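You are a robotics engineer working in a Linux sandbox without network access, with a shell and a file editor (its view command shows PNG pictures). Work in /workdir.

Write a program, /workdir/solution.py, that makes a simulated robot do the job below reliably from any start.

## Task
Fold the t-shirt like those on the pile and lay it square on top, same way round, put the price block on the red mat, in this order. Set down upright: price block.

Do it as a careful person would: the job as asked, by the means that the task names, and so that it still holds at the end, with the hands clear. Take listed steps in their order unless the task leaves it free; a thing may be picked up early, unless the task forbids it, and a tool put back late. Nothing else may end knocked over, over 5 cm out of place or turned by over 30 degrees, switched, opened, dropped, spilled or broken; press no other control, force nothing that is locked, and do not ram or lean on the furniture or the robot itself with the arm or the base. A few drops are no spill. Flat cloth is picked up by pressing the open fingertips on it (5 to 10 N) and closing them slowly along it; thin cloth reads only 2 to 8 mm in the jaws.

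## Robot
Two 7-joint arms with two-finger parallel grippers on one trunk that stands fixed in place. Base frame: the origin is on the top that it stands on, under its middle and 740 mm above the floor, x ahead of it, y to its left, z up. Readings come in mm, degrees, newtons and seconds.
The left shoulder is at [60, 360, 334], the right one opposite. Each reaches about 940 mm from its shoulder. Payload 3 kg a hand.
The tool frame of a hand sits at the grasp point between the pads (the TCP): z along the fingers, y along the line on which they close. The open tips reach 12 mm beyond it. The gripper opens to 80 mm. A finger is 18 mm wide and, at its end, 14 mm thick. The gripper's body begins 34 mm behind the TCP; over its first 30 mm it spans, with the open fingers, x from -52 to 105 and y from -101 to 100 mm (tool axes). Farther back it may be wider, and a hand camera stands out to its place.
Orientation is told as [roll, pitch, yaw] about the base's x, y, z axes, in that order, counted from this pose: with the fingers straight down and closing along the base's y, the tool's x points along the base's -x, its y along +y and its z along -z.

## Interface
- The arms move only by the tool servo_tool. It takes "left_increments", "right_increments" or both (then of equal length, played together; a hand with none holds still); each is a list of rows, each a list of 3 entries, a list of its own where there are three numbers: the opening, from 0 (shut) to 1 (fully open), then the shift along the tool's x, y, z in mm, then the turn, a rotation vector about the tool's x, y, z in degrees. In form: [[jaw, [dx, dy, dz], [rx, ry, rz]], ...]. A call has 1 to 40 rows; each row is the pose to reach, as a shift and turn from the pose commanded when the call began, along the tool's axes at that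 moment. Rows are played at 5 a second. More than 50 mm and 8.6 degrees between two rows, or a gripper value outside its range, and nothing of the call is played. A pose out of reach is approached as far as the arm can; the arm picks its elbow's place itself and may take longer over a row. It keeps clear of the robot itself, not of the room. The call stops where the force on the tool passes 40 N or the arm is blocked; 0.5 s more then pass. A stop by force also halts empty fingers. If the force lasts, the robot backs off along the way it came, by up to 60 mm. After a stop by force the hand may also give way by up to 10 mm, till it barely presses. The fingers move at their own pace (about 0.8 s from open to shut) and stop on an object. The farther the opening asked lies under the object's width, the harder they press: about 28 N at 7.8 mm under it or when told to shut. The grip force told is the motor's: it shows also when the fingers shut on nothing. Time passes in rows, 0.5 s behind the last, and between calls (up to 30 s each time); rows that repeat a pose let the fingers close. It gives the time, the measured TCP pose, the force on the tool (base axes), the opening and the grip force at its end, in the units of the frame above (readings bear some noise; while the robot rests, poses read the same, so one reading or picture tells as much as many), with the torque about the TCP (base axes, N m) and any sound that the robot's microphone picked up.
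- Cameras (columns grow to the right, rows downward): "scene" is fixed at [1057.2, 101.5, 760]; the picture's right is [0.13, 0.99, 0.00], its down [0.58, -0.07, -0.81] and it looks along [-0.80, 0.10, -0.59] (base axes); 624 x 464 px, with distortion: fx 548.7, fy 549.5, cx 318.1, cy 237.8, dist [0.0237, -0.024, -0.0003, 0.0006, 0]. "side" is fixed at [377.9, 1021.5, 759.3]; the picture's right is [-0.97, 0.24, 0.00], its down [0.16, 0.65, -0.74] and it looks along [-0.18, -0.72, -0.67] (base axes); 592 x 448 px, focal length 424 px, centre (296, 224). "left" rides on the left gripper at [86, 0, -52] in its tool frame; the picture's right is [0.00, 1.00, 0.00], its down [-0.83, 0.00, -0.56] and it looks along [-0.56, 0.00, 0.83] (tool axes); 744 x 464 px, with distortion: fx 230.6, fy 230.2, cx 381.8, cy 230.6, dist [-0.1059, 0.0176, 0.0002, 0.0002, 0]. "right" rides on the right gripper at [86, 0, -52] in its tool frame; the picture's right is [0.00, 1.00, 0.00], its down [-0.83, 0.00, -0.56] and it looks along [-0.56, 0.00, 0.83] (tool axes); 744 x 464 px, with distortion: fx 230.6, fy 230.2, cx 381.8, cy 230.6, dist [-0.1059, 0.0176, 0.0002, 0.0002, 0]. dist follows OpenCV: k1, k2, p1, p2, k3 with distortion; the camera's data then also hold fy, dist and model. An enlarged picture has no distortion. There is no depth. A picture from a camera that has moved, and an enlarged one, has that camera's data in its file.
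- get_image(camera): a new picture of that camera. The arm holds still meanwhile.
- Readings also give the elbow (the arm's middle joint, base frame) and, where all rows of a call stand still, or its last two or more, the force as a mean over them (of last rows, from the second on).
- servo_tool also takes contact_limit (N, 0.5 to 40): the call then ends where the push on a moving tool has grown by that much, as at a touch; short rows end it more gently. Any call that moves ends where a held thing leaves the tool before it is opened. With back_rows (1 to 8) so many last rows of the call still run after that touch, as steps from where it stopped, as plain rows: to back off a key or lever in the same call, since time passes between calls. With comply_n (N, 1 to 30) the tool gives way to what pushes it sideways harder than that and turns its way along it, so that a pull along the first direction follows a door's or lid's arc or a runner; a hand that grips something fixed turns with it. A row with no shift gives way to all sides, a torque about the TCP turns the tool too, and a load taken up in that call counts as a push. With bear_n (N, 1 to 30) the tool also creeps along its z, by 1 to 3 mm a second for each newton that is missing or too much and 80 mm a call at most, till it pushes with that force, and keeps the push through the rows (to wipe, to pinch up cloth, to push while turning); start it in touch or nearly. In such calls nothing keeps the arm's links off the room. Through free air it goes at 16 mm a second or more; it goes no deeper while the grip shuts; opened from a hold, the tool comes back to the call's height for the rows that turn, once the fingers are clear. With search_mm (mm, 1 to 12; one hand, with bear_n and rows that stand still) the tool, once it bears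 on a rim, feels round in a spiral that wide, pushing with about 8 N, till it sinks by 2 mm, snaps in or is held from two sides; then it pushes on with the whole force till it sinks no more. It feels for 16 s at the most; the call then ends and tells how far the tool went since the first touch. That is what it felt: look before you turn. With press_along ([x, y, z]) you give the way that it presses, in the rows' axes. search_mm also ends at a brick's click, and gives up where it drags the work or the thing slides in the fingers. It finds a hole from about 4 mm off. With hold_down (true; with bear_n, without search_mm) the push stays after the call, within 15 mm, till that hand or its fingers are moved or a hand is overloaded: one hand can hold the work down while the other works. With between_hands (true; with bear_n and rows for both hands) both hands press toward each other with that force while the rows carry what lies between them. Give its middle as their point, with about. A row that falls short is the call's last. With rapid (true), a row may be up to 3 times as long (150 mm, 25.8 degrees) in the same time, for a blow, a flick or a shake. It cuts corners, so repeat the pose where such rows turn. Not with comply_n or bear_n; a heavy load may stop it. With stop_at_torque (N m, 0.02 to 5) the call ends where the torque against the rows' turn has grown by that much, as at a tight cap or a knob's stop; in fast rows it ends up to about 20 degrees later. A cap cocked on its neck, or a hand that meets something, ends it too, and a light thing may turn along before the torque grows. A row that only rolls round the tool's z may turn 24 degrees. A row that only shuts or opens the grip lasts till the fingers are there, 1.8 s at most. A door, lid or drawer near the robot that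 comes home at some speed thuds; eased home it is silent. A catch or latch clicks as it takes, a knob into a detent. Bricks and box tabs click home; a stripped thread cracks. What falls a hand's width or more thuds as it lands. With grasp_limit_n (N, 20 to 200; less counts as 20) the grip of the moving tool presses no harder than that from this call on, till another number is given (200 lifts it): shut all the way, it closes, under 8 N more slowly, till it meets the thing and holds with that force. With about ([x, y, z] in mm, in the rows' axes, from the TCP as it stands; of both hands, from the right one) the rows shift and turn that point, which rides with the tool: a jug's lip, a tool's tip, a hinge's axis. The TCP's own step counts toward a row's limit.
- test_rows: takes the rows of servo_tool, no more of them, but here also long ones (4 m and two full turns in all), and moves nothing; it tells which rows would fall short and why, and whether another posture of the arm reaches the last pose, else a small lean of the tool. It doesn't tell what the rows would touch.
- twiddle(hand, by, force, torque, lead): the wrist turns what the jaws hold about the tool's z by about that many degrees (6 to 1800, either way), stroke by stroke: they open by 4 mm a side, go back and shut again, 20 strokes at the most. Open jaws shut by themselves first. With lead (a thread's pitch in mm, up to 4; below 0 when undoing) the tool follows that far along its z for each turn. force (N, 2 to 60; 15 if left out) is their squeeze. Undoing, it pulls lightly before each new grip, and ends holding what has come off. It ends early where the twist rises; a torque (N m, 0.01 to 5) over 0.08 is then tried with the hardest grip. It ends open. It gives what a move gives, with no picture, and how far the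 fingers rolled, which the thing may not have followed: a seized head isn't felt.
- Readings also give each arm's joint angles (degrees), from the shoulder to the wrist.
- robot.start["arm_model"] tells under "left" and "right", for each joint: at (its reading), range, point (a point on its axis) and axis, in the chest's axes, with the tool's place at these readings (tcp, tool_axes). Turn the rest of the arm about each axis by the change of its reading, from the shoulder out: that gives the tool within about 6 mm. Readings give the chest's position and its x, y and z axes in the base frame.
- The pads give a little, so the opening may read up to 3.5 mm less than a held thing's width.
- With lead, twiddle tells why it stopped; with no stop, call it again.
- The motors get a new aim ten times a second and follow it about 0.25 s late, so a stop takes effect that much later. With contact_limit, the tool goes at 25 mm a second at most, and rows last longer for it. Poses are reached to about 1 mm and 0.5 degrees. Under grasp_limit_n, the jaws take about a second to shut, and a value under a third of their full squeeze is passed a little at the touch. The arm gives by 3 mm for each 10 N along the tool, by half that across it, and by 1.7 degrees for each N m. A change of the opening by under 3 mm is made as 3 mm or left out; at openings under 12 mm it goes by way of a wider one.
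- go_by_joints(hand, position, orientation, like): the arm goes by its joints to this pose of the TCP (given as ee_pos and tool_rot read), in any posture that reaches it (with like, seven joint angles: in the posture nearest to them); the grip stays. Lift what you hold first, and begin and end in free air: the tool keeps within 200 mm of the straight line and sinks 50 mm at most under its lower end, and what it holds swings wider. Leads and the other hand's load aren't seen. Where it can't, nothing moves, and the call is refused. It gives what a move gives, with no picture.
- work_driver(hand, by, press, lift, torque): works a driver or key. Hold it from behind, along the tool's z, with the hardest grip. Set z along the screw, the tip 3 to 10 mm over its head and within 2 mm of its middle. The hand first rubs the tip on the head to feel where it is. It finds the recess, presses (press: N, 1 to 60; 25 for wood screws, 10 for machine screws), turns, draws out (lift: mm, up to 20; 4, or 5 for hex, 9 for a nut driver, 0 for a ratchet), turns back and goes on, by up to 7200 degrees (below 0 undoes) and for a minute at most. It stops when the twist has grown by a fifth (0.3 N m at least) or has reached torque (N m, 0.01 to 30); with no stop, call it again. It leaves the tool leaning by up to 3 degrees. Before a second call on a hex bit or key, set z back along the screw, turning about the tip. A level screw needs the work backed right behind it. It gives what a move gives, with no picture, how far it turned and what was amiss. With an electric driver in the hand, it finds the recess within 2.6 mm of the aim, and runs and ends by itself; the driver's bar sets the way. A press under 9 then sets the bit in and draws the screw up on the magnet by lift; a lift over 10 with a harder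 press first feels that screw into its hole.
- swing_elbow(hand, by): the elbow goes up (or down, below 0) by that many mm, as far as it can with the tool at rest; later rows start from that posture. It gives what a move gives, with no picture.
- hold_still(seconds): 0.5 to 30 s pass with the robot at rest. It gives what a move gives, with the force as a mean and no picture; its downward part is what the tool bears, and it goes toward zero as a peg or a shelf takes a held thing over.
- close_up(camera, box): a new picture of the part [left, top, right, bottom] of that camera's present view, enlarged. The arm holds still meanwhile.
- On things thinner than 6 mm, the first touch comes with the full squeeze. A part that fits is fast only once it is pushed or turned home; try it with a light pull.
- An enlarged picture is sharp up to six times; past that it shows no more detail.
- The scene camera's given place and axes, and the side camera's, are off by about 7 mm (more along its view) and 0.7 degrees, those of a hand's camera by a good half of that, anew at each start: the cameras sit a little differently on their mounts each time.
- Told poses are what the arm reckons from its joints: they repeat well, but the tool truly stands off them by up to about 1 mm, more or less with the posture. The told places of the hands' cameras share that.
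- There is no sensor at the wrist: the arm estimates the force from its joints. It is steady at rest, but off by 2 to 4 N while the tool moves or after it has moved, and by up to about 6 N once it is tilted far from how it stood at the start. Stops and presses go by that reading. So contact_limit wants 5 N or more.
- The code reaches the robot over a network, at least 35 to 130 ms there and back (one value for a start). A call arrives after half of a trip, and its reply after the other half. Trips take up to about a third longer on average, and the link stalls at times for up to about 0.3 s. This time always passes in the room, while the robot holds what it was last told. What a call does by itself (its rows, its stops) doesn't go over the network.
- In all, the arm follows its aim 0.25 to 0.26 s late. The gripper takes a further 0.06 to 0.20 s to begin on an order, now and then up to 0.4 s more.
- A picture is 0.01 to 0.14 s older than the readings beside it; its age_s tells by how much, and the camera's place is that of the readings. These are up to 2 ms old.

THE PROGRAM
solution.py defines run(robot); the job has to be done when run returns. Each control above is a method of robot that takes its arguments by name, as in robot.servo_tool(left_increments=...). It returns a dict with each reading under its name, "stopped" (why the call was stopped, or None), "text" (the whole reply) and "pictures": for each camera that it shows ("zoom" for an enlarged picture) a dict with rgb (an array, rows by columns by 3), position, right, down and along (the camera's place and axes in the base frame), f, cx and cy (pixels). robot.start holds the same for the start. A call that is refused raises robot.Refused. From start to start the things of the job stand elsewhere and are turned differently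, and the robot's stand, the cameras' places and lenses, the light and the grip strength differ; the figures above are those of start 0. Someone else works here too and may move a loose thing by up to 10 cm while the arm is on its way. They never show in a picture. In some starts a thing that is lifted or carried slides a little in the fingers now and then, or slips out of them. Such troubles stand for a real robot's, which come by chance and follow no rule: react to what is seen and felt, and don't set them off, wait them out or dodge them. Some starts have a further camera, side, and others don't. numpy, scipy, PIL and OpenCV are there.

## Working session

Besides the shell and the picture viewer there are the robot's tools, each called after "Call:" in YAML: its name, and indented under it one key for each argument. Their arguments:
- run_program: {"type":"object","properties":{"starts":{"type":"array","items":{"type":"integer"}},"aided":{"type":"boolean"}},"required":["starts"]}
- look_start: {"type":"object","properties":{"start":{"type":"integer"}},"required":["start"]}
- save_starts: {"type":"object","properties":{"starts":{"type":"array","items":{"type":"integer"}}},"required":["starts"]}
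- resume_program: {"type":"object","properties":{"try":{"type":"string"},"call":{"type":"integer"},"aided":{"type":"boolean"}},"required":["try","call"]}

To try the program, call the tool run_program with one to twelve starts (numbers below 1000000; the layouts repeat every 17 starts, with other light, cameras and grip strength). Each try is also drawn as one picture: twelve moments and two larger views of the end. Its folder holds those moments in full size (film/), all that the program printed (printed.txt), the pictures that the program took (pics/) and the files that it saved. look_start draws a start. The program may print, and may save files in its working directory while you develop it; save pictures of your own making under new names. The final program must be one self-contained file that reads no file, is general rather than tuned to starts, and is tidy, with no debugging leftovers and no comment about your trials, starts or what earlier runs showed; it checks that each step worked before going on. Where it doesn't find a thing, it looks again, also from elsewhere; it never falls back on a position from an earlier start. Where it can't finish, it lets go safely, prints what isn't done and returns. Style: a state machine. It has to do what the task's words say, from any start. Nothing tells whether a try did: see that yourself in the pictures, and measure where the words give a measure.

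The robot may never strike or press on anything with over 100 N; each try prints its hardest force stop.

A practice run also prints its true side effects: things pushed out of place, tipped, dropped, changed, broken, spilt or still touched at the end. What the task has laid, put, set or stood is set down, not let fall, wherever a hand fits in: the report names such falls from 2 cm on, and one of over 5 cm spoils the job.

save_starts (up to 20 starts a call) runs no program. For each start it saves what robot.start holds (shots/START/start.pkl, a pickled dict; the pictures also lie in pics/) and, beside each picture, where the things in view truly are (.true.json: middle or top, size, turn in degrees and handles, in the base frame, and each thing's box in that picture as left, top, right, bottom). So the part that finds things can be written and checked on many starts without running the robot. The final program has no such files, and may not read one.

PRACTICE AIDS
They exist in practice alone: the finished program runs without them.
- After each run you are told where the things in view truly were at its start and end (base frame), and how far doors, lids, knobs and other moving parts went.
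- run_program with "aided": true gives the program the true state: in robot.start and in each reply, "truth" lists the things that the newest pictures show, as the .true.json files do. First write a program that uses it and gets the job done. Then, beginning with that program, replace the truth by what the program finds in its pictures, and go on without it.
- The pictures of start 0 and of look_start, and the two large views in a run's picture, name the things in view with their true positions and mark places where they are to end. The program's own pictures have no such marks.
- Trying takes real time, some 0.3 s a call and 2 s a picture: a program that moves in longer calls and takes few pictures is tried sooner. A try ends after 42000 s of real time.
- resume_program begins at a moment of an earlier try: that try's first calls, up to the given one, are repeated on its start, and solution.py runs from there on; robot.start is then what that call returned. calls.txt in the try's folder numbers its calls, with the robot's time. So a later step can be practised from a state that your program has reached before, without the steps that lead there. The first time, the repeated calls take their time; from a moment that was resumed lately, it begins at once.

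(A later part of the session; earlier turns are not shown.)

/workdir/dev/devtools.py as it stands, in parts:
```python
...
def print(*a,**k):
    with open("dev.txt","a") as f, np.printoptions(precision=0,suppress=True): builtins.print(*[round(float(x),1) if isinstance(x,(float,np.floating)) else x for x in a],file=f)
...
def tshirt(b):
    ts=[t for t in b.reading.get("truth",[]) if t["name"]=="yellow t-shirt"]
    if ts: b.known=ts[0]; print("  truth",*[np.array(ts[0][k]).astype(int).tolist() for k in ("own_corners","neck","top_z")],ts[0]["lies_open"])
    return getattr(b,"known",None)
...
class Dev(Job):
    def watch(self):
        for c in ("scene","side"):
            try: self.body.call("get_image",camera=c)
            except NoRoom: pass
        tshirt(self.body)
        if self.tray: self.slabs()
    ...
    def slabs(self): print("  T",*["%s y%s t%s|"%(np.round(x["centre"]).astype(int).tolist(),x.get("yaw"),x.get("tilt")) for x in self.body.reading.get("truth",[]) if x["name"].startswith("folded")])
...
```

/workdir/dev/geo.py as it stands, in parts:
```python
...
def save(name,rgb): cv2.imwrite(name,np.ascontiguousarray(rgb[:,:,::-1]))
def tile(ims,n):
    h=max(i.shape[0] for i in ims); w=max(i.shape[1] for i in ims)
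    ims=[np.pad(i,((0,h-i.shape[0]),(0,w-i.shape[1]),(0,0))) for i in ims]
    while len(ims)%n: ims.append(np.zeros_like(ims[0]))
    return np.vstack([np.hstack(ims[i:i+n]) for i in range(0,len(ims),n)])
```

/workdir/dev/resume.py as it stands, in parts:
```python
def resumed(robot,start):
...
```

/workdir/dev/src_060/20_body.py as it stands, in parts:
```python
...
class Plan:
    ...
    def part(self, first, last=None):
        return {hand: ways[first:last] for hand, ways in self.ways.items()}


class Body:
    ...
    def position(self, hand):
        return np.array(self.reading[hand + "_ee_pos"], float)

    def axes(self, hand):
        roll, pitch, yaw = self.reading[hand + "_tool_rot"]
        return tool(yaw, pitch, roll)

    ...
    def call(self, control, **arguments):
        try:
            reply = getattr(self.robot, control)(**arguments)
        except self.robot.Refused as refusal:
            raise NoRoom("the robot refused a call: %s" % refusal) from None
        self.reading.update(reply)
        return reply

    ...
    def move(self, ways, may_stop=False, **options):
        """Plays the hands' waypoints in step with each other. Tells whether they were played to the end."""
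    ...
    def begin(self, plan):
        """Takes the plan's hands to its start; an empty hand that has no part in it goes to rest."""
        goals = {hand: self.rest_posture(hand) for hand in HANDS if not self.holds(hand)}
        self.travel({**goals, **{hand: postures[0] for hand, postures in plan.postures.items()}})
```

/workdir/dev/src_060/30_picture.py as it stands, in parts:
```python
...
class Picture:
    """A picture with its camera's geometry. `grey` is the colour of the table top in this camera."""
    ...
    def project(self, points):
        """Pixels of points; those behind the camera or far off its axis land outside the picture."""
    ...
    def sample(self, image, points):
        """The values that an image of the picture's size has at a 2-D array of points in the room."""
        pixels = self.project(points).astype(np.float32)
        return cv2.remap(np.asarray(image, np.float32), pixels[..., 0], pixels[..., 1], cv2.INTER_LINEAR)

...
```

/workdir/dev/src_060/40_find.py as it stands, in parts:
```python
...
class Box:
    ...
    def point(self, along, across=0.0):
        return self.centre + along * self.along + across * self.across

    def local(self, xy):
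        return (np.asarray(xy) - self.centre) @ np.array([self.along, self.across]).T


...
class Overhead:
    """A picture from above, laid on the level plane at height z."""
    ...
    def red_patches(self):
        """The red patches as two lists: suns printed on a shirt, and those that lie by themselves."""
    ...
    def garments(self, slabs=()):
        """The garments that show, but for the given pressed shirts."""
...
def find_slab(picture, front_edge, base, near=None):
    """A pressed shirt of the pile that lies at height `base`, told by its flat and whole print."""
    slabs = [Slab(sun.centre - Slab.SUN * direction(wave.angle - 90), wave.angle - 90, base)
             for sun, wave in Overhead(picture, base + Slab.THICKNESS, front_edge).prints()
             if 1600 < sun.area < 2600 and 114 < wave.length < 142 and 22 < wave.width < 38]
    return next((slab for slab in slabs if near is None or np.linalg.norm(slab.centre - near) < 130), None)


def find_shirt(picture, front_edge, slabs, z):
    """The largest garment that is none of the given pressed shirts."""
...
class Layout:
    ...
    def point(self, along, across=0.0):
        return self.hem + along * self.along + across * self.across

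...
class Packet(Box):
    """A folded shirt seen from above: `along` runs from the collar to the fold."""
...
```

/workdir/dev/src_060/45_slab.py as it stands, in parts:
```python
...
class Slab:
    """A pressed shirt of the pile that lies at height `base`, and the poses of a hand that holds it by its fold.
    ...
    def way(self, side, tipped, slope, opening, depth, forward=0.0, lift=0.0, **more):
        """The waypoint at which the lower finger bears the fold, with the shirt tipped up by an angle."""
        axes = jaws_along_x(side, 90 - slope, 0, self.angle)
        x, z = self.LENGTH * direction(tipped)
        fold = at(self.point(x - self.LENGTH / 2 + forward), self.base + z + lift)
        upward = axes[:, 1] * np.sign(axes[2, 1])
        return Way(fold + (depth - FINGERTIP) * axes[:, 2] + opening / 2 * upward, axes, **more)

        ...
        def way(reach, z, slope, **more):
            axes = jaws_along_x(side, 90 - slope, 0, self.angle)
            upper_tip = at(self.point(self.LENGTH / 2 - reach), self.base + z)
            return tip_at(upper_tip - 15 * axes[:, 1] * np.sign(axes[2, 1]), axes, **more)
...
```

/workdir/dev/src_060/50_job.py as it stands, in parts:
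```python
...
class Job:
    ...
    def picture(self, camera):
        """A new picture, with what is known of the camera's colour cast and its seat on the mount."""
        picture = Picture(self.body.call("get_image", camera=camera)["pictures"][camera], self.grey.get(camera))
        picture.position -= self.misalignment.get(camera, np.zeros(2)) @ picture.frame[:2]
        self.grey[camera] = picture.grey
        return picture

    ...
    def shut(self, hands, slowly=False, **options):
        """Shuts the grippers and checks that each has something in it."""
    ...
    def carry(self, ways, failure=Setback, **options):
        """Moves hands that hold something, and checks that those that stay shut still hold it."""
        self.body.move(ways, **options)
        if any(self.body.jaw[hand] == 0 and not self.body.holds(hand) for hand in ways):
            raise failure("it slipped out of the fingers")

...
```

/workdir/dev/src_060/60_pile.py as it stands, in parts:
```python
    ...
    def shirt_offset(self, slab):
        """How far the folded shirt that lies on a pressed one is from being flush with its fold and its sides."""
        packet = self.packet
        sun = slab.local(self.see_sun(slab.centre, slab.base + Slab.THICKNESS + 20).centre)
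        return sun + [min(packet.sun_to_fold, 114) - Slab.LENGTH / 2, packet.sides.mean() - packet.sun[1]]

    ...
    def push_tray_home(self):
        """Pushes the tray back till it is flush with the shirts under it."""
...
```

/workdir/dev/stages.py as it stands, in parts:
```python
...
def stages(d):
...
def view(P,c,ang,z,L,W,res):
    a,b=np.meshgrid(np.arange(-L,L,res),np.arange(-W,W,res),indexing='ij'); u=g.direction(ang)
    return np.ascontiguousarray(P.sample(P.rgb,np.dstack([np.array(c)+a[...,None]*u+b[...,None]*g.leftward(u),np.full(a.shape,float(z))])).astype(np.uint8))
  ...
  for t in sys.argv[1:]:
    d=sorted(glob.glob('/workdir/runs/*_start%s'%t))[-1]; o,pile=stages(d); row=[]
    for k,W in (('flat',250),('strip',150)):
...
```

View /tmp/s.png

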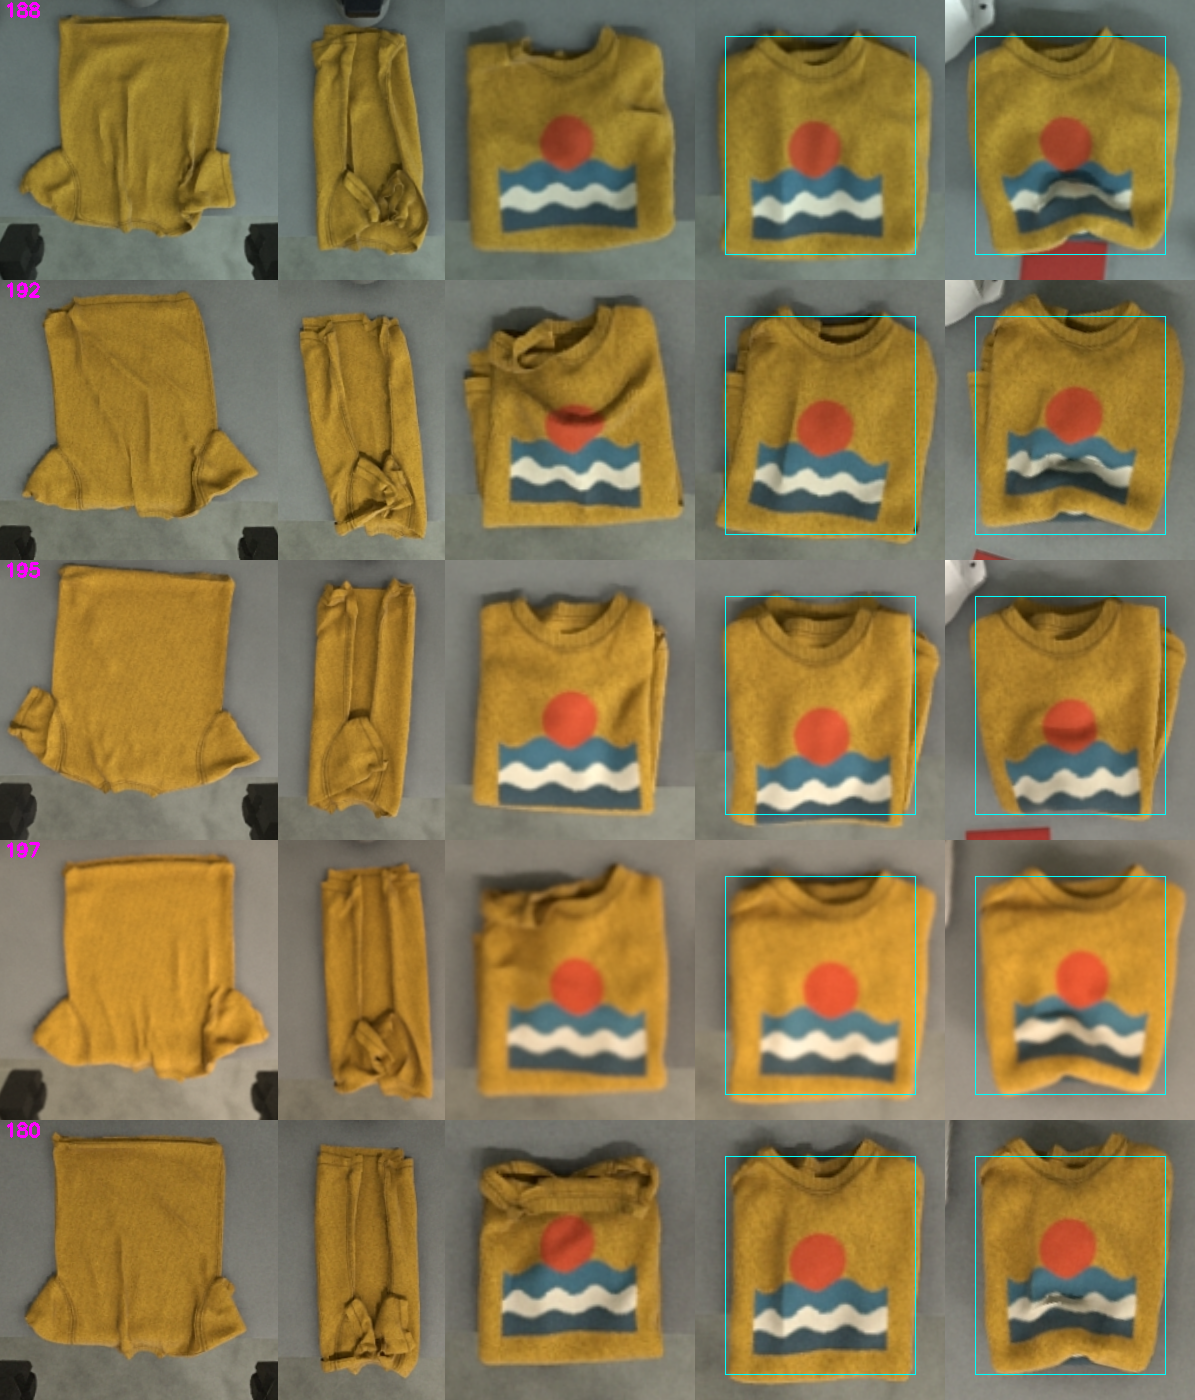

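```bash
cd /workdir/dev; cat > stages2.py <<'EOF'
from stages import *
ims=[]
for t in sys.argv[1:]:
    d=sorted(glob.glob('/workdir/runs/*_start%s'%t))[-1]
    try:
        o,pile=stages(d); row=[]
        P=o['packet'][0]; pk=g.Packet(g.find_shirt(P,520,[g.Slab((400,245),0,0)],12)); row.append(view(P,pk.centre,0,12,140,120,1.3))
        tray=g.find_slab(o['tray'][0],520,0,np.array([400,240])); txt=''
        for k,s,z in (('loaded',tray,34),('end',pile,76)):
            im=view(o[k][0],s.centre,s.angle,z,140,120,1.3); cv2.rectangle(im,(20,28),(165,196),(0,255,255),1); row.append(im)
            v=g.Overhead(o[k][0],z-4,560,1.0); sh=min(v.garments(),key=lambda q:np.linalg.norm(q.centre-s.centre)); l=s.local(sh.outline)
            sun=s.local(min(v.red_patches()[0],key=lambda q:np.linalg.norm(q.centre-s.centre)).centre)
            txt+=' | %s %4.0f..%3.0f mid %3.0f w %3.0f sun %3.0f %3.0f'%(k,l[:,0].min(),l[:,0].max(),l[np.abs(l[:,1])<10,0].max(),np.ptp(l[:,1]),*sun)
    except Exception as e: print(t,repr(e)); continue
    im=np.hstack(row); cv2.putText(im,t,(4,16),0,0.6,(255,0,255),2); ims.append(im)
    print(t,'packet %.0f x %.0f full %.2f sunfold %3.0f'%(pk.length,pk.width,pk.fullness,pk.sun_to_fold)+txt)
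save('/tmp/s.png',tile(ims,3))
EOF
python3 stages2.py $(seq 175 198)
```

```text
175 packet 212 x 170 full 0.92 sunfold  95 | loaded -111..121 mid 118 w 192 sun  20  -1 | end -119..114 mid 102 w 193 sun  12  -2
176 packet 224 x 172 full 0.92 sunfold  99 | loaded -106..124 mid 123 w 183 sun  21  -6 | end -124..111 mid 109 w 184 sun   1  -4
177 packet 225 x 180 full 0.78 sunfold  83 | loaded -109..123 mid 118 w 186 sun  37   1 | end -104..122 mid 111 w 184 sun  29   1
178 packet 202 x 180 full 0.95 sunfold 103 | loaded -113..122 mid 119 w 193 sun  12   5 | end -119..121 mid 121 w 194 sun   6   3
179 packet 208 x 170 full 0.93 sunfold  96 | loaded -110..123 mid 120 w 189 sun  26   4 | end -121..119 mid 114 w 196 sun  13   8
180 packet 206 x 182 full 0.94 sunfold 119 | loaded -121..123 mid 121 w 194 sun   2  -3 | end -128..112 mid 104 w 193 sun -13  -3
181 packet 221 x 172 full 0.92 sunfold 103 | loaded -109..126 mid 118 w 191 sun  18  10 | end -116..116 mid 102 w 185 sun   6   9
182 packet 216 x 168 full 0.90 sunfold  85 | loaded -109..122 mid 112 w 192 sun  32   0 | end -105..118 mid 106 w 194 sun  25  -4
183 packet 213 x 164 full 0.93 sunfold  82 | loaded -109..124 mid 114 w 184 sun  36   4 | end -107..120 mid 116 w 185 sun  29   2
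184 packet 227 x 171 full 0.92 sunfold 102 | loaded -111..121 mid 120 w 180 sun  16  -0 | end -125..109 mid 106 w 182 sun   1  -1
185 packet 218 x 178 full 0.92 sunfold  96 | loaded -112..120 mid 117 w 194 sun  20   6 | end -104..123 mid 109 w 189 sun  17   1
186 packet 235 x 182 full 0.87 sunfold 116 | loaded -122..125 mid 118 w 204 sun   3  -1 | end -126..117 mid 102 w 193 sun  -3  -1
187 packet 225 x 173 full 0.91 sunfold 100 | loaded -115..119 mid 116 w 193 sun  13  -8 | end -123..113 mid 101 w 196 sun  -1  -6
188 packet 221 x 203 full 0.90 sunfold 108 | loaded -109..119 mid 119 w 213 sun   9  -6 | end -112..115 mid  98 w 211 sun   4  -4
189 packet 219 x 179 full 0.91 sunfold  98 | loaded -104..121 mid 121 w 194 sun  22  -1 | end -116..109 mid 105 w 192 sun   3  -1
190 packet 207 x 175 full 0.94 sunfold 123 | loaded -126..125 mid 124 w 186 sun  -6   1 | end -135..113 mid 112 w 186 sun -19   7
191 packet 210 x 173 full 0.93 sunfold  96 | loaded -109..125 mid 119 w 193 sun  23   4 | end -105..118 mid 114 w 192 sun  13  -1
192 packet 219 x 200 full 0.90 sunfold 102 | loaded -114..122 mid 118 w 220 sun   8   5 | end -126..110 mid 101 w 216 sun  -5   4
193 packet 234 x 178 full 0.90 sunfold 109 | loaded -120..122 mid 122 w 188 sun   4  -0 | end -129..115 mid 115 w 188 sun  -8  -2
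194 packet 243 x 185 full 0.86 sunfold 118 | loaded -123..126 mid 118 w 201 sun   2  -3 | end -126..122 mid 114 w 196 sun  -1  -7
195 packet 215 x 187 full 0.91 sunfold  88 | loaded -106..126 mid 117 w 216 sun  36   2 | end -105..118 mid 110 w 216 sun  26  -0
196 packet 230 x 168 full 0.90 sunfold 101 | loaded -109..121 mid 117 w 190 sun  16   6 | end -125..112 mid 108 w 200 sun   5   9
197 packet 226 x 190 full 0.90 sunfold 106 | loaded -109..122 mid 119 w 206 sun  10  11 | end -116..114 mid  96 w 204 sun  -1  12
198 packet 225 x 171 full 0.90 sunfold  98 | loaded -113..118 mid 116 w 179 sun  16  -5 | end -112..119 mid 115 w 180 sun  14  -6
```

View /tmp/s.png

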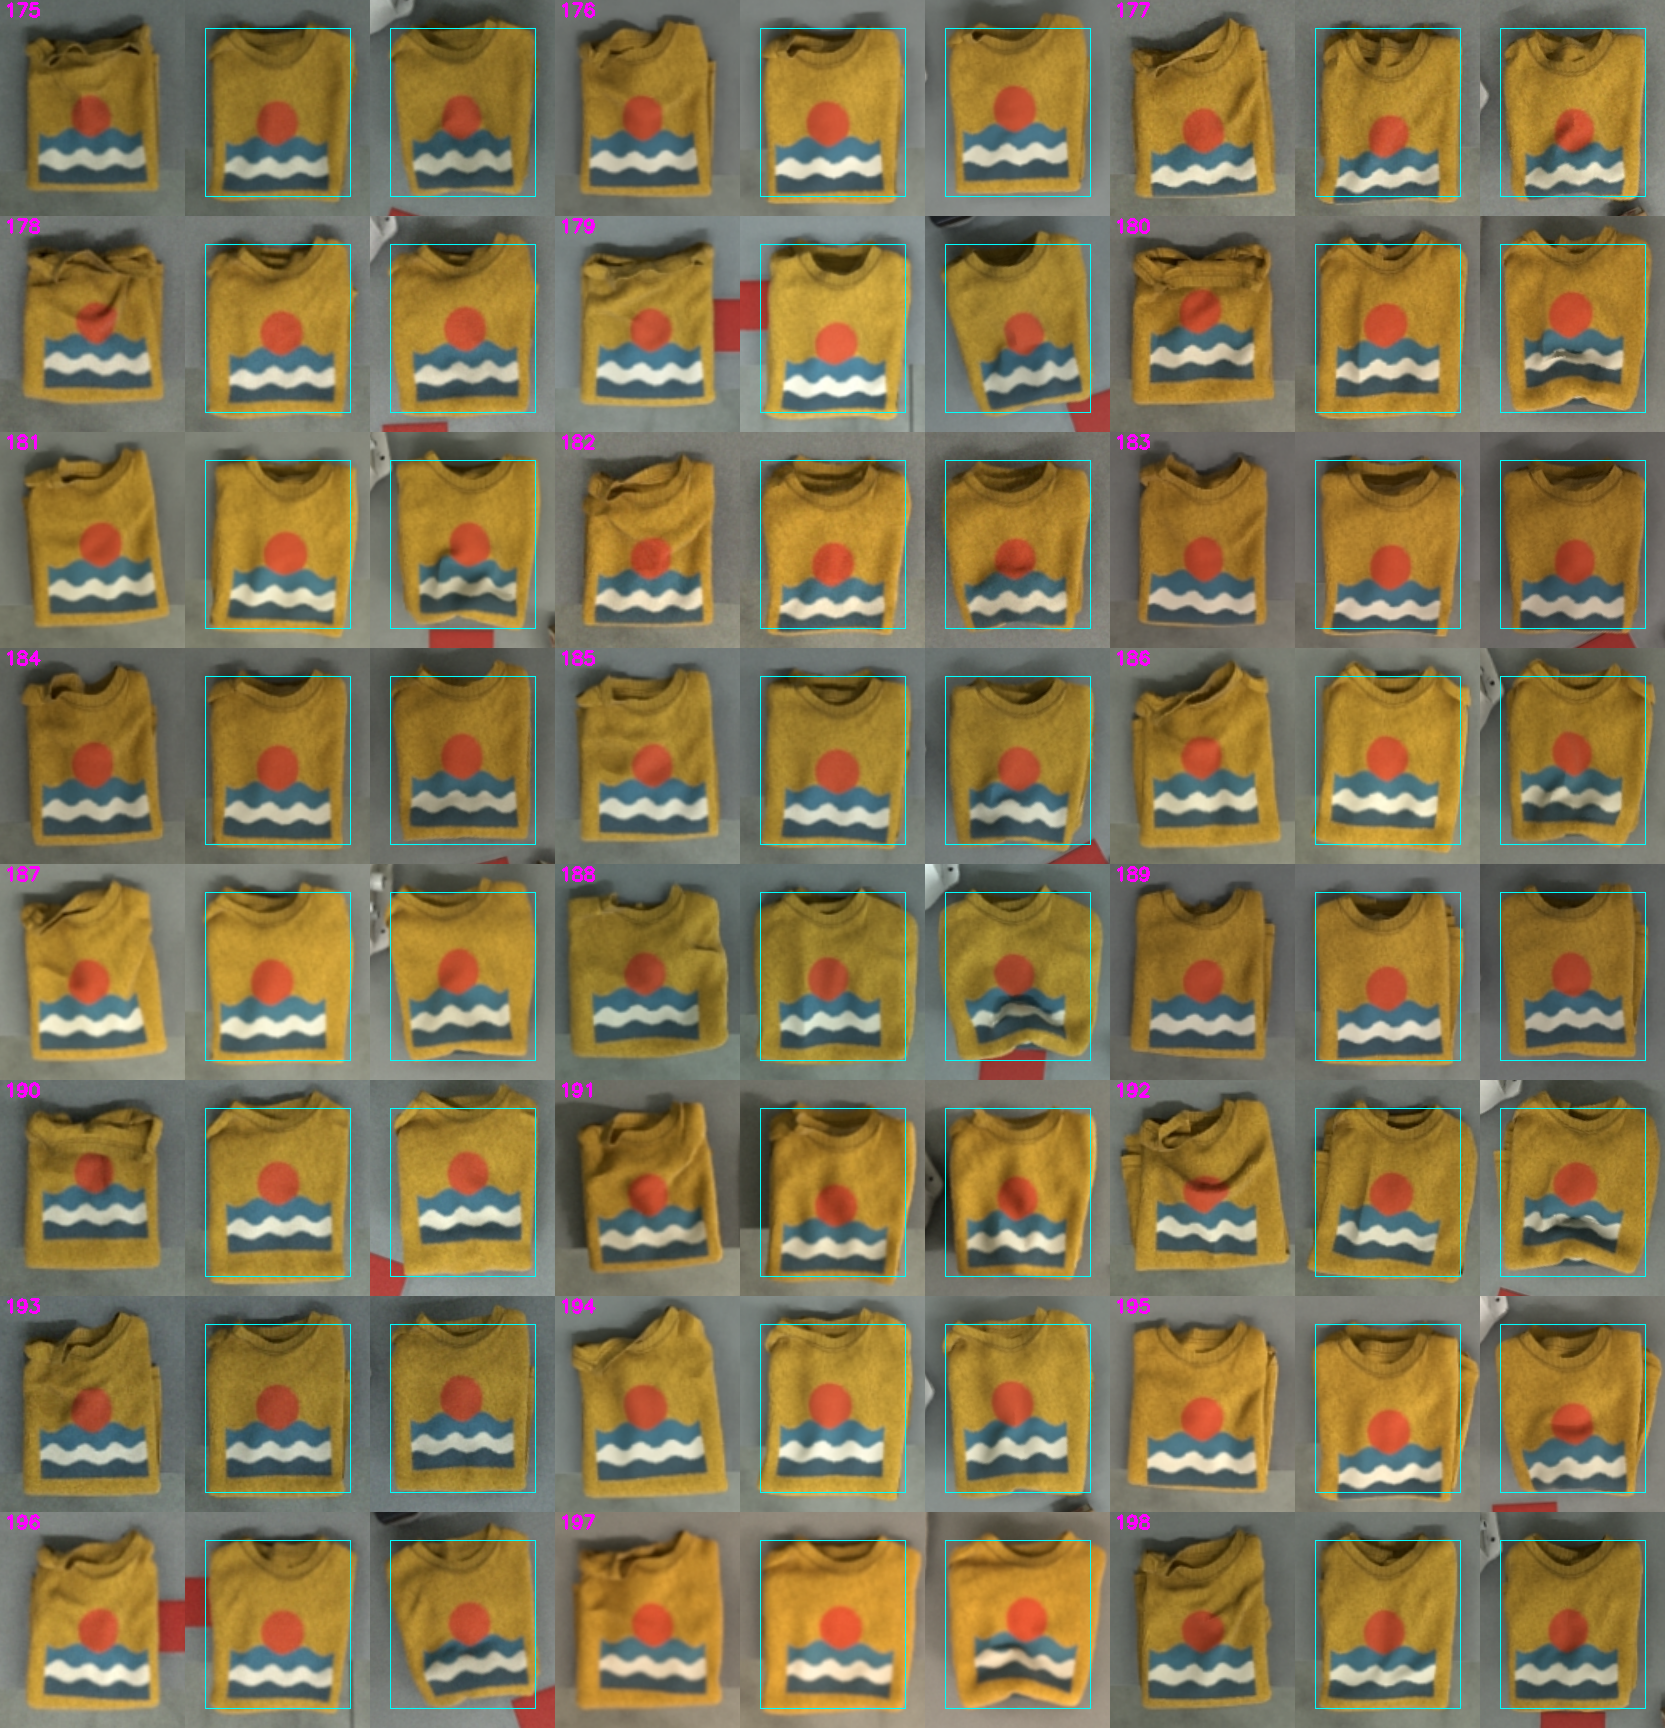

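```bash
cd /workdir/dev; cat known3.py resume.py e31.py; cat /tmp/par.py; cat devtools.py; cat ../mk.sh; sed -n '/def scoop/,$p' src_050/45_slab.py; grep -n JUT src_050/*
```

```text
"""known3.py RUN START...: what a final try knew when the tray was loaded (from its pictures)"""
import sys,glob,os,re
from geo import *
G={}; exec(open('/workdir/dev/final_v3.py').read(),G); g=type('g',(),G)
out={}
for st in sys.argv[2:]:
    d='/workdir/runs/%s_start%s'%(sys.argv[1],st)
    key=lambda f:int(os.path.basename(f).split('_')[0])
    allp=sorted((f for f in glob.glob(d+'/pics/*.png') if '/000_' not in f),key=key)
    idx=[int(l.split()[0]) for l in open(d+'/calls.txt') if 'get_image' in l]
    assert len(idx)==len(allp)
    fs=[f for f in allp if 'left' in f]; fr=[f for f in allp if 'right' in f]
    grey=g.Picture(load(fs[0])).grey
    two=[g.Picture(load(f),grey) for f in fs[:8] if abs(load(f)['right'][0])>0.9][:2]
    a,b=(g.find_mat(p,500) for p in two); mis=np.linalg.solve((two[0].frame[:2,:2]-two[1].frame[:2,:2]).T,a.centre-b.centre)
    mat=(a.centre+b.centre)/2; edge=432 if mat[0]<370 else 482
    def pic(f):
        p=g.Picture(load(f),grey); p.position-=mis@p.frame[:2]; return p
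    P=[load(f)['position'] for f in fs]
    desk=[i for i,p in enumerate(P) if abs(p[1]-245)<60 and p[2]>400 and p[0]>340]
    it,isun=desk[-2:]
    tray=g.find_slab(pic(fs[it]),edge,0,P[it][:2]-[50,0])
    ipk=max(i for i in range(it) if abs(P[i][1])<120 and P[i][2]>400 and P[i][0]>250)
    ip0=max(i for i in range(ipk) if abs(P[i][1])<120 and P[i][2]>400 and P[i][0]>250)
    cands=[]
    for i in range(ip0+1,ipk):
        if P[i][2]>400 and P[i][0]<330 and P[i][1]>400:
            s=g.find_slab(pic(fs[i]),edge,42)
            if s: cands.append(np.r_[s.centre,s.angle].round(1).tolist())
    pile=[c for c in cands if np.hypot(c[0]-cands[0][0],c[1]-cands[0][1])<8]
    pile=pile[max(len(pile)-2,0)]
    sl=g.Slab(pile[:2],pile[2],42)
    pk=g.Packet(g.find_shirt(pic(fs[ipk]),edge,[sl,tray],12.0)); r=lambda v:np.round(np.array(v,float),1).tolist()
    out[int(st)]=dict(grey=dict(left=r(grey),right=r(g.Picture(load(fr[0])).grey)),mis=r(mis),mat=r(mat),edge=edge,pile=pile,tray=r([*tray.centre,tray.angle]),
        packet={k:r(getattr(pk,k)) for k in('centre','angle','length','width','sides','sun','sun_to_fold')})
    call=idx[allp.index(fs[isun])]; out[int(st)]['call']=call
    out[int(st)]['clock']=float([l for l in open(d+'/calls.txt') if int(l.split()[0])==call][0].split()[1])
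    sun=g.find_sun(pic(fs[isun]),edge,41,tray.centre)
    print('#',st,'call',call,cands,'tray',r([*tray.centre,tray.angle]),'offset',r(tray.local(sun.centre)+[pk.sun_to_fold-108,pk.sides.mean()-pk.sun[1]]),'F',r(pk.sun_to_fold),'len',r(pk.length))
print('KNOWN =',out)
def resumed(robot,start):
    k=KNOWN[start]; job=Dev(Logged(robot)); job.edge=job.body.room.front_edge=k['edge']
    job.grey={c:np.array(v) for c,v in k['grey'].items()}; job.misalignment['left']=np.array(k['mis'])
    job.pile=job.home=Slab(k['pile'][:2],k['pile'][2],42); job.tray=Slab(k['tray'][:2],k['tray'][2],0)
    job.mat=Box(np.array(k['mat'])+np.array([[-35,-50],[35,50]]),90)
    p=job.packet=Packet.__new__(Packet)
    for n,v in k['packet'].items(): setattr(p,n,np.array(v) if isinstance(v,list) else v)
    p.along=direction(p.angle); p.across=leftward(p.along); job.undone=[STACK,PLACE]
    return job
def ferry(job,source,target,height,depth,take,release,shots=True):
    options=[]
    for side in (1,-1):
        ways=take(source,side,depth); n=len(ways)
        for slab,out,step in ((source,False,12),(source,True,22),(target,True,22),(target,False,22)):
            over=Slab([max(slab.centre[0],295),slab.centre[1]],slab.angle/2,0) if out else slab
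            ways.append(over.way(side,0,4,Slab.THICKNESS,depth,0,height-over.base,step=step))
        options.append(ways+release(target,side,depth))
    plan=job.body.plan({"left":options},{"left":[0,0]}); job.body.begin(plan)
    def at_(name):
        print("AT",name); job.body.call("get_image",camera="left"); tshirt(job.body); job.slabs()
    job.body.move(plan.part(0,2))
    for k in range(2,n): job.body.move(plan.part(k,k+1)); at_("scoop%d"%k)
    job.shut(["left"]); at_("shut")
    if job.body.gap("left")>16.5 and not ANYWAY: return False
    job.carry(plan.part(n,n+1)); job.carry(plan.part(n+1,n+4)); at_("over")
    job.carry(plan.part(n+4,n+6)); at_("down")
    job.body.move(plan.part(n+6,n+9)); at_("open")
    for k in range(n+9,len(plan.ways["left"])): job.body.move(plan.part(k,k+1)); at_("rel%d"%(k-n))
    return True
def run(robot):
    start=min(KNOWN,key=lambda s:abs(KNOWN[s]['clock']-robot.start['clock'])+1000*(s not in STARTS))
    job=resumed(robot,start); print("BEGIN",start)
    try:
        if ferry(job,Slab(job.tray.point(-8),job.tray.angle,0),Slab(job.pile.point(32),job.pile.angle,42),160,DEPTH,TAKE,RELEASE):
            job.watch(); job.push_tray_home(); job.shirt_offset(job.pile)
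    except Exception:
        import traceback; print(traceback.format_exc()); job.watch()
def scoop2(self, side, depth):
    def way(reach, z, slope, **more):
        axes = jaws_along_x(side, 90 - slope, 0, self.angle)
        upper_tip = at(self.point(self.LENGTH / 2 - reach), self.base + z)
        return tip_at(upper_tip - 15 * axes[:, 1] * np.sign(axes[2, 1]), axes, **more)
    return [way(-38, 100, 45, jaw=30 / 80), way(-34, 1, 45), way(-10, 1, 45, step=8), way(-7, 8.5, 45, step=4),
            way(2.5, 19, 45, step=4), way(7, 22, 28, step=4), way(13, 23, 13, step=4), way(depth, 23, 3, step=5),
            self.way(side, 4, 4, self.THICKNESS, depth, step=6)]
def release2(self, side, depth):
    slope, tipped, opening, last, lift = (42, 16, 66, 20, -5) if self.base else (25, 10, 80, 18, -8)
    return [self.way(side, tipped, tipped, self.THICKNESS, depth, 0, 25, step=12),
            self.way(side, tipped, tipped, self.THICKNESS, depth, step=8),
            Way(jaw=0.5 * opening / 80), Way(jaw=0.8 * opening / 80), Way(jaw=opening / 80, rows=2),
            self.way(side, tipped / 4, (slope + tipped) / 2, opening, (depth + last) / 2, step=6),
            self.way(side, 0, slope, opening, last, 0, lift, step=5), Way(),
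            self.way(side, 0, slope, opening, last, 65, lift, step=10),
            self.way(side, 0, slope, opening, last, 75, 110)]
STARTS=(168,170,173); DEPTH=31; TAKE=scoop2; RELEASE=release2; ANYWAY=0
import time, pickle, builtins, sys
def print(*a,**k):
    with open("dev.txt","a") as f, np.printoptions(precision=0,suppress=True): builtins.print(*[round(float(x),1) if isinstance(x,(float,np.floating)) else x for x in a],file=f)
class Logged:
    def __init__(self, robot):
        self._r = robot; self.start = robot.start; self.Refused = robot.Refused; self.n=0; self.t=robot.start["clock"]
    def __getattr__(self, name):
        def call(**kw):
            t=time.time()
            r = getattr(self._r, name)(**kw)
            self.n+=1
            with open("log.pkl", "ab") as f: pickle.dump((name, kw, {k: v for k, v in r.items() if k != "pictures"}), f)
            if "clock" in r and name not in ("get_image","close_up"):
                hs=[h for h in HANDS if h+"_increments" in kw or kw.get("hand")==h]
                print("  #%d %s t=%.0f (+%.1f, real %.0f)"%(self.n,name[:5],r["clock"],r["clock"]-self.t,time.time()-t), *["%s %s %s F%s gap %s/%s"%(h[0].upper(),np.round(r[h+"_ee_pos"]).astype(int).tolist(),np.round(r[h+"_tool_rot"]).astype(int).tolist(),np.round(r[h+"_contact_force"]).astype(int).tolist(),r[h+"_finger_gap"],r[h+"_grip_force"]) for h in hs], "STOP "+r["stopped"][:110] if r["stopped"] else "")
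            self.t=r.get("clock",self.t)
            return r
        return call
def tshirt(b):
    ts=[t for t in b.reading.get("truth",[]) if t["name"]=="yellow t-shirt"]
    if ts: b.known=ts[0]; print("  truth",*[np.array(ts[0][k]).astype(int).tolist() for k in ("own_corners","neck","top_z")],ts[0]["lies_open"])
    return getattr(b,"known",None)
def explain(b,name,p):
    room=b.room; out=[]; name=sys._getframe(2).f_code.co_name
    for hand,q in p.postures.items():
        arm=room.arms[hand]; centres,radii=arm.spheres(q),arm.radii
        moving,wrist,foot=arm.link>=2,arm.link>=5,arm.link<=1
        c,r=centres[:,moving],radii[moving]; fixed=room.TRUNK
        own=np.linalg.norm(centres[:,wrist,None]-centres[:,None,foot],axis=3)
        d=dict(trunk=(np.linalg.norm(c[:,:,None]-fixed[:,:3],axis=3)-r[:,None]-fixed[:,3]),back=(c[:,:,0]-r)-room.back_wall,side=(c[:,:,1]-r)-WORKSPACE_SIDES[0],
          table=3*(np.hypot(np.maximum(c[:,:-1,0]-room.front_edge,0),np.maximum(c[:,:-1,2],0))-r[:-1]),joint=3*np.minimum(q-arm.low,arm.high-q),own=own-radii[wrist,None]-radii[foot],jerk=36-2*np.abs(np.diff(q,axis=0,prepend=q[:1]))+35)
        tcp=arm.pose(q)[0]
        for k,v in d.items():
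            if v.min()<15:
                i=np.unravel_index(v.argmin(),v.shape); out.append("%s.%s%s=%d@%s"%(hand[0],k,i[1]+1 if k in("joint","jerk") else "",v.min(),tcp[i[0]].astype(int).tolist()))
    if len(p.postures)==2:
        v=room.between(p.postures)
        if v.min()<25: out.append("between=%d@%s"%(v.min(),room.arms["left"].pose(p.postures["left"])[0][v.argmin()].astype(int).tolist()))
    if name!="look_down" or p.clearance<15: print("PLAN",name,round(p.clearance),{h[0]:int(o) for h,o in p.option.items()},*out)
_plan=Body.plan
def _logged_plan(self,*a,**k):
    p=_plan(self,*a,**k); explain(self,"",p); return p
Body.plan=_logged_plan
class Dev(Job):
    def watch(self):
        for c in ("scene","side"):
            try: self.body.call("get_image",camera=c)
            except NoRoom: pass
        tshirt(self.body)
        if self.tray: self.slabs()
    def step(self,state):
        print("STATE",state.__name__,"call",self.body.robot.n)
        return super().step(state)
    def let_go(self):
        import traceback
        e=sys.exc_info()[1]
        if e is not None:
            if not isinstance(e,Setback): print("CRASH",traceback.format_exc())
            self.watch()
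        return super().let_go()
    def check_packet(self):
        try: return super().check_packet()
        finally:
            p=self.packet
            if p: print("packet", p.centre, p.angle, p.length, p.width, p.sides, "full", 100 * p.fullness, "sun", p.sun, "F", p.sun_to_fold)
    def shirt_offset(self,slab):
        o=super().shirt_offset(slab); print("offset",o); self.watch(); return o
    def slabs(self): print("  T",*["%s y%s t%s|"%(np.round(x["centre"]).astype(int).tolist(),x.get("yaw"),x.get("tilt")) for x in self.body.reading.get("truth",[]) if x["name"].startswith("folded")])
    def see_slab(self,*a):
        s=super().see_slab(*a); print("slab",s.centre,s.angle); self.slabs(); return s
    def named(self,p):
        t=tshirt(self.body)
        if not t: return ""
        d=np.linalg.norm(np.array(t["own_corners"])[:,:len(p)]-p,axis=1); return "%s(%d)"%(("hem0","hem1","sleeve2","sleeve3")[d.argmin()],d.min())
    def lift(self,hand,s,tip,*a): print("LIFT",hand,tip,self.named(tip),a[-1]); return super().lift(hand,s,tip,*a)
    def choose_tip(self,tips,axis):
        t=super().choose_tip(tips,axis); print("TIPS holder",self.named(self.body.position(self.holder)),[p.astype(int).tolist() for p in tips],"took",t,self.named(t)); return t
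    def see_shirt(self,*a):
        s=super().see_shirt(*a); tshirt(self.body); return s
def drive(job,state,most=40):
    n=0
    try:
        while state and n<most:
            print("STATE",state.__name__,"call",job.body.robot.n); job.tries[state]+=1; state=state(); n+=1
    except Setback as e: print("SETBACK",e); job.watch()
    except Exception:
        import traceback; print(traceback.format_exc())
#!/bin/sh
# usage: mk.sh dev/file.py  -> builds solution.py from the library and an experiment
cd /workdir; cat src/[0-8]*.py dev/devtools.py "$@" > solution.py; python3 -m py_compile solution.py; rm -rf __pycache__
    def scoop(self, side, depth):
        """At the table's edge: the upper finger rises along the fold and slides in under what overhangs it."""
        def way(reach, z, slope, **more):
            axes = jaws_along_x(side, 90 - slope, 0, self.angle)
            upper_tip = at(self.point(self.LENGTH / 2 - reach), self.base + z)
            return tip_at(upper_tip - 15 * axes[:, 1] * np.sign(axes[2, 1]), axes, **more)
        return [way(-36, 100, 45, jaw=30 / 80), way(-32, 0, 45), way(-7, -2, 30, step=10), way(-7, 9, 30, step=6),
                way(0, 22, 28, step=5), way(14, 24, 14, step=5), way(depth, 24, 3, step=6),
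                self.way(side, 4, 4, self.THICKNESS, depth, step=6)]

    def release(self, side, depth):
        """The collar end is set down, then the fingers open, let the fold down and come away clear of it."""
        slope, tipped, opening, last = (42, 16, 56, 12) if self.base else (25, 10, 80, 18)
        return [self.way(side, tipped, tipped, self.THICKNESS, depth, 0, 25, step=12),
                self.way(side, tipped, tipped, self.THICKNESS, depth, step=8),
                Way(jaw=0.5 * opening / 80), Way(jaw=0.8 * opening / 80), Way(jaw=opening / 80, rows=2),
                self.way(side, tipped / 4, (slope + tipped) / 2, opening, (depth + last) / 2, step=6),
                self.way(side, 0, slope, opening, last, 0, -5, step=5), Way(),
                self.way(side, 0, slope, opening, last, 55, -5, step=10),
                self.way(side, 0, slope, opening, last, 65, 110)]
src_050/50_job.py:11:    JUT = 4.0  # how far the folded shirt is laid out over its fold, so that a finger can lift it
src_050/60_pile.py:115:            grip, goal = packet.point(end, across), tray.point(Slab.LENGTH / 2 + self.JUT - gripped, 70 * side)
```

```bash
cd /workdir/dev; sed -i 's/final_v3/final_v4/' known3.py; python3 known3.py 061 188 192 197 > known061.py; python3 known3.py 060 180 181 186 | sed 's/^KNOWN =/KNOWN |=/' >> known061.py; grep '^#' known061.py | cut -c1-250
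cat > e34.py <<'EOF'
def ferry(job,source,target,height,depth,take,release):
    options=[]
    for side in (1,-1):
        ways=take(source,side,depth); n=len(ways)
        for slab,out,step in ((source,False,12),(source,True,22),(target,True,22),(target,False,22)):
            over=Slab([max(slab.centre[0],295),slab.centre[1]],slab.angle/2,0) if out else slab
            ways.append(over.way(side,0,4,Slab.THICKNESS,depth,0,height-over.base,step=step))
        options.append(ways+release(target,side,depth))
    plan=job.body.plan({"left":options},{"left":[0,0]}); job.body.begin(plan)
    def at_(name,zoom=True):
        print("AT",name); r=job.body.call("get_image",camera="left"); tshirt(job.body); job.slabs()
        ims=[cv2.resize(np.asarray(r["pictures"]["left"]["rgb"])[:,140:604],(300,300),interpolation=cv2.INTER_AREA)]
        for cam,P in CAMS.items():
            tip=job.body.position("left")+50*job.body.axes("left")[:,2]*[1,1,0]
            u,v=P.project(tip); h=130*P.focal[0]/np.linalg.norm(tip-P.position); H,W=P.rgb.shape[:2]
            u,v=np.clip(u,h,W-h),np.clip(v,h,H-h)
            try: ims.append(cv2.resize(np.asarray(job.body.call("close_up",camera=cam,box=[int(u-h),int(v-h),int(u+h),int(v+h)])["pictures"]["zoom"]["rgb"]),(300,300),interpolation=cv2.INTER_AREA))
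            except NoRoom as e: print(e)
        im=np.ascontiguousarray(np.vstack(ims).astype(np.uint8)); cv2.putText(im,name,(4,16),0,0.6,(255,0,255),2); SHOTS.append(im)
        cv2.imwrite("shots.png",np.hstack(SHOTS)[:,:,::-1])
    job.body.move(plan.part(0,n-4)); at_("scoopA")
    job.body.move(plan.part(n-4,n)); job.shut(["left"]); at_("shut")
    job.carry(plan.part(n,n+1)); job.carry(plan.part(n+1,n+4))
    job.carry(plan.part(n+4,n+6)); at_("down")
    job.body.move(plan.part(n+6,-2)); at_("let down")
    job.body.move(plan.part(-2)); at_("away")
    return True
SHOTS=[]; CAMS={}
def run(robot):
    start=min(KNOWN,key=lambda s:abs(KNOWN[s]['clock']-robot.start['clock']))
    job=resumed(robot,start); print("BEGIN",start)
    try:
        for cam in ("scene","side"):
            try: CAMS[cam]=Picture(job.body.call("get_image",camera=cam)["pictures"][cam])
            except NoRoom: pass
        take,release,depth=VARIANT(start)
        if ferry(job,Slab(job.tray.point(-8),job.tray.angle,0),Slab(job.pile.point(32),job.pile.angle,42),160,depth,take,release):
            job.push_tray_home(); job.shirt_offset(job.pile)
            P=job.picture("left"); a,b=np.meshgrid(np.arange(-140,140,.7),np.arange(-120,120,.7),indexing='ij'); s=job.pile
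            im=np.ascontiguousarray(P.sample(P.rgb,np.dstack([s.centre+a[...,None]*s.along+b[...,None]*s.across,np.full(a.shape,76.)])).astype(np.uint8))
            cv2.rectangle(im,(36,51),(306,363),(0,255,255),1); cv2.imwrite("end.png",im[:,:,::-1])
    except Exception:
        import traceback; print(traceback.format_exc()); job.watch()
def VARIANT(start): return Slab.scoop,Slab.release,31
EOF
cd ..; ./mk.sh dev/known061.py dev/resume.py dev/e34.py
```

```text
# 188 call 135 [[193.3, 556.4, 6.1], [195.8, 558.9, 6.0], [193.3, 556.0, 6.2], [236.4, 541.9, 9.1], [236.4, 541.8, 9.0]] tray [374.6, 247.5, -0.4] offset [9.1, -3.6] F 108.1 len 221.1
# 192 call 136 [[178.0, 572.5, 17.9], [178.1, 572.3, 17.6], [221.7, 566.6, 20.5], [221.7, 566.6, 20.5]] tray [425.2, 249.7, -0.9] offset [1.9, 3.0] F 101.9 len 218.6
# 197 call 153 [[106.9, 607.5, 13.4], [106.8, 607.7, 13.4], [106.8, 607.7, 13.5], [154.9, 599.5, 13.8], [154.9, 599.4, 13.8]] tray [425.9, 253.3, 0.2] offset [8.6, 4.0] F 106.5 len 226.0
# 180 call 151 [[106.5, 611.2, 13.1], [106.3, 610.5, 12.9], [105.8, 609.4, 13.2], [155.0, 602.6, 14.1], [155.1, 602.5, 14.2]] tray [423.1, 244.3, -0.0] offset [13.1, -0.2] F 119.4 len 206.0
# 181 call 135 [[170.5, 560.1, 0.8], [173.5, 562.9, 0.5], [170.4, 559.8, 0.7], [213.0, 541.6, 4.0], [213.1, 541.6, 4.1]] tray [376.1, 244.3, -0.4] offset [12.8, 0.6] F 103.2 len 221.1
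# 186 call 139 [[179.8, 537.0, -10.9], [179.9, 536.8, -10.7], [214.8, 509.5, -9.2], [214.8, 509.4, -9.2]] tray [427.2, 224.3, 0.4] offset [11.3, 1.2] F 116.1 len 235.5
```

Call:
resume_program:
  try: "061_start188"
  call: 135
  aided: true

```text
start 188: the program ran to its end; ended at 359 s after 33 calls; force stops 0; side effects: none; picture: runs/062_start188/film.png
truly, at the start (base frame, mm): yellow t-shirt middle [241.0, 34.0, 26.0], its own corners (two of the hem, then the upper outer ends) [[223.0, 41.0, 1.0], [257.0, -17.0, 1.0], [280.0, -53.0, 5.0], [174.0, 107.0, 1.0]], the middle of its top edge [242.0, -81.0, 1.0], 24% lying open; price block middle [311.0, 762.0, 18.0], turned -114.0 degrees; red mat top [347.0, 565.0, 3.0], turned 90.0 degrees; folded yellow t-shirt middle [192.0, 558.0, 52.0], turned 96.0 degrees; folded yellow t-shirt middle [185.0, 559.0, 31.0], turned 97.0 degrees; folded yellow t-shirt middle [180.0, 554.0, 10.0], turned 94.0 degrees
truly, at the end (base frame, mm): yellow t-shirt middle [207.0, 563.0, 77.0], its own corners (two of the hem, then the upper outer ends) [[142.0, 522.0, 68.0], [140.0, 603.0, 75.0], [162.0, 580.0, 73.0], [153.0, 575.0, 71.0]], the middle of its top edge [109.0, 523.0, 77.0], 28% lying open; price block middle [311.0, 762.0, 18.0], turned -114.0 degrees; red mat top [347.0, 565.0, 3.0], turned 90.0 degrees; folded yellow t-shirt middle [193.0, 562.0, 52.0], turned 96.0 degrees; folded yellow t-shirt middle [185.0, 559.0, 31.0], turned 97.0 degrees; folded yellow t-shirt middle [180.0, 554.0, 10.0], turned 94.0 degrees
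```

Call:
resume_program:
  try: "060_start180"
  call: 151
  aided: true

```text
start 180: the program ran to its end; ended at 398 s after 33 calls; force stops 0; side effects: none; picture: runs/063_start180/film.png
truly, at the start (base frame, mm): yellow t-shirt middle [217.0, -90.0, 26.0], its own corners (two of the hem, then the upper outer ends) [[200.0, -82.0, 1.0], [228.0, -143.0, 1.0], [246.0, -181.0, 5.0], [159.0, -10.0, 1.0]], the middle of its top edge [206.0, -205.0, 1.0], 24% lying open; price block middle [381.0, 722.0, 18.0], turned 26.0 degrees; red mat top [397.0, 565.0, 3.0], turned 90.0 degrees
truly, at the end (base frame, mm): yellow t-shirt middle [111.0, 613.0, 78.0], its own corners (two of the hem, then the upper outer ends) [[71.0, 577.0, 68.0], [50.0, 642.0, 74.0], [31.0, 645.0, 63.0], [64.0, 590.0, 77.0]], the middle of its top edge [3.0, 577.0, 71.0], 27% lying open; price block middle [430.0, 794.0, 18.0], turned -2.0 degrees; red mat top [397.0, 565.0, 3.0], turned 90.0 degrees; folded yellow t-shirt middle [104.0, 610.0, 52.0], turned 103.0 degrees; folded yellow t-shirt middle [98.0, 612.0, 31.0], turned 104.0 degrees; folded yellow t-shirt middle [94.0, 603.0, 10.0], turned 102.0 degrees
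```

```bash
cd /workdir; ls runs | tail -3; nproc
```

```text
061_start198
062_start188
063_start180
2
```

```bash
cd /workdir; ls runs/062_start188 runs/063_start180; python3 - <<'EOF'
import cv2,numpy as np
ims=[cv2.imread('/workdir/runs/%s/shots.png'%d) for d in ('062_start188','063_start180')]
cv2.imwrite('/tmp/s.png',np.vstack(ims))
EOF
grep -v '^  #' runs/062_start188/dev.txt | cut -c1-200
```

```text
runs/062_start188:
calls.txt
dev.txt
end.png
film
film.png
log.pkl
pics
printed.txt
shots.png
solution.py

runs/063_start180:
calls.txt
dev.txt
end.png
film
film.png
log.pkl
pics
printed.txt
shots.png
solution.py
BEGIN 188
PLAN ferry 25 {'l': 0}
AT scoopA
  truth [[309, 219, 26], [320, 299, 34], [339, 273, 32], [328, 270, 30]] [278, 224, 37] 59 0.3
  T [361, 252, 10] y88.0 t0| [180, 554, 10] y94.0 t0| [185, 559, 31] y97.0 t0|
AT shut
  truth [[305, 219, 29], [315, 299, 37], [334, 273, 37], [324, 270, 33]] [273, 224, 36] 75 0.3
  T [358, 252, 17] y88.0 t4| [180, 554, 10] y94.0 t0| [185, 559, 31] y97.0 t0|
AT down
  truth [[159, 525, 79], [157, 605, 88], [179, 582, 92], [171, 578, 87]] [125, 527, 80] 154 0.3
  T [212, 564, 79] y94.0 t16| [185, 559, 31] y97.0 t0| [180, 554, 10] y94.0 t0|
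AT let down
  truth [[168, 526, 68], [168, 607, 75], [189, 583, 73], [180, 578, 71]] [135, 528, 76] 123 0.3
  T [219, 565, 52] y94.0 t0| [185, 559, 31] y97.0 t0| [180, 554, 10] y94.0 t0|
AT away
  truth [[168, 526, 68], [168, 607, 75], [190, 583, 73], [180, 578, 71]] [135, 528, 76] 124 0.3
  T [219, 565, 52] y94.0 t0| [185, 559, 31] y97.0 t0| [180, 554, 10] y94.0 t0|
PLAN push_tray_home 35 {'l': 0}
offset [ 4. -2.]
  truth [[142, 522, 68], [140, 603, 75], [162, 580, 73], [153, 575, 71]] [109, 523, 77] 124 0.3
  T [193, 562, 52] y96.0 t0| [185, 559, 31] y97.0 t0| [180, 554, 10] y94.0 t0|
```

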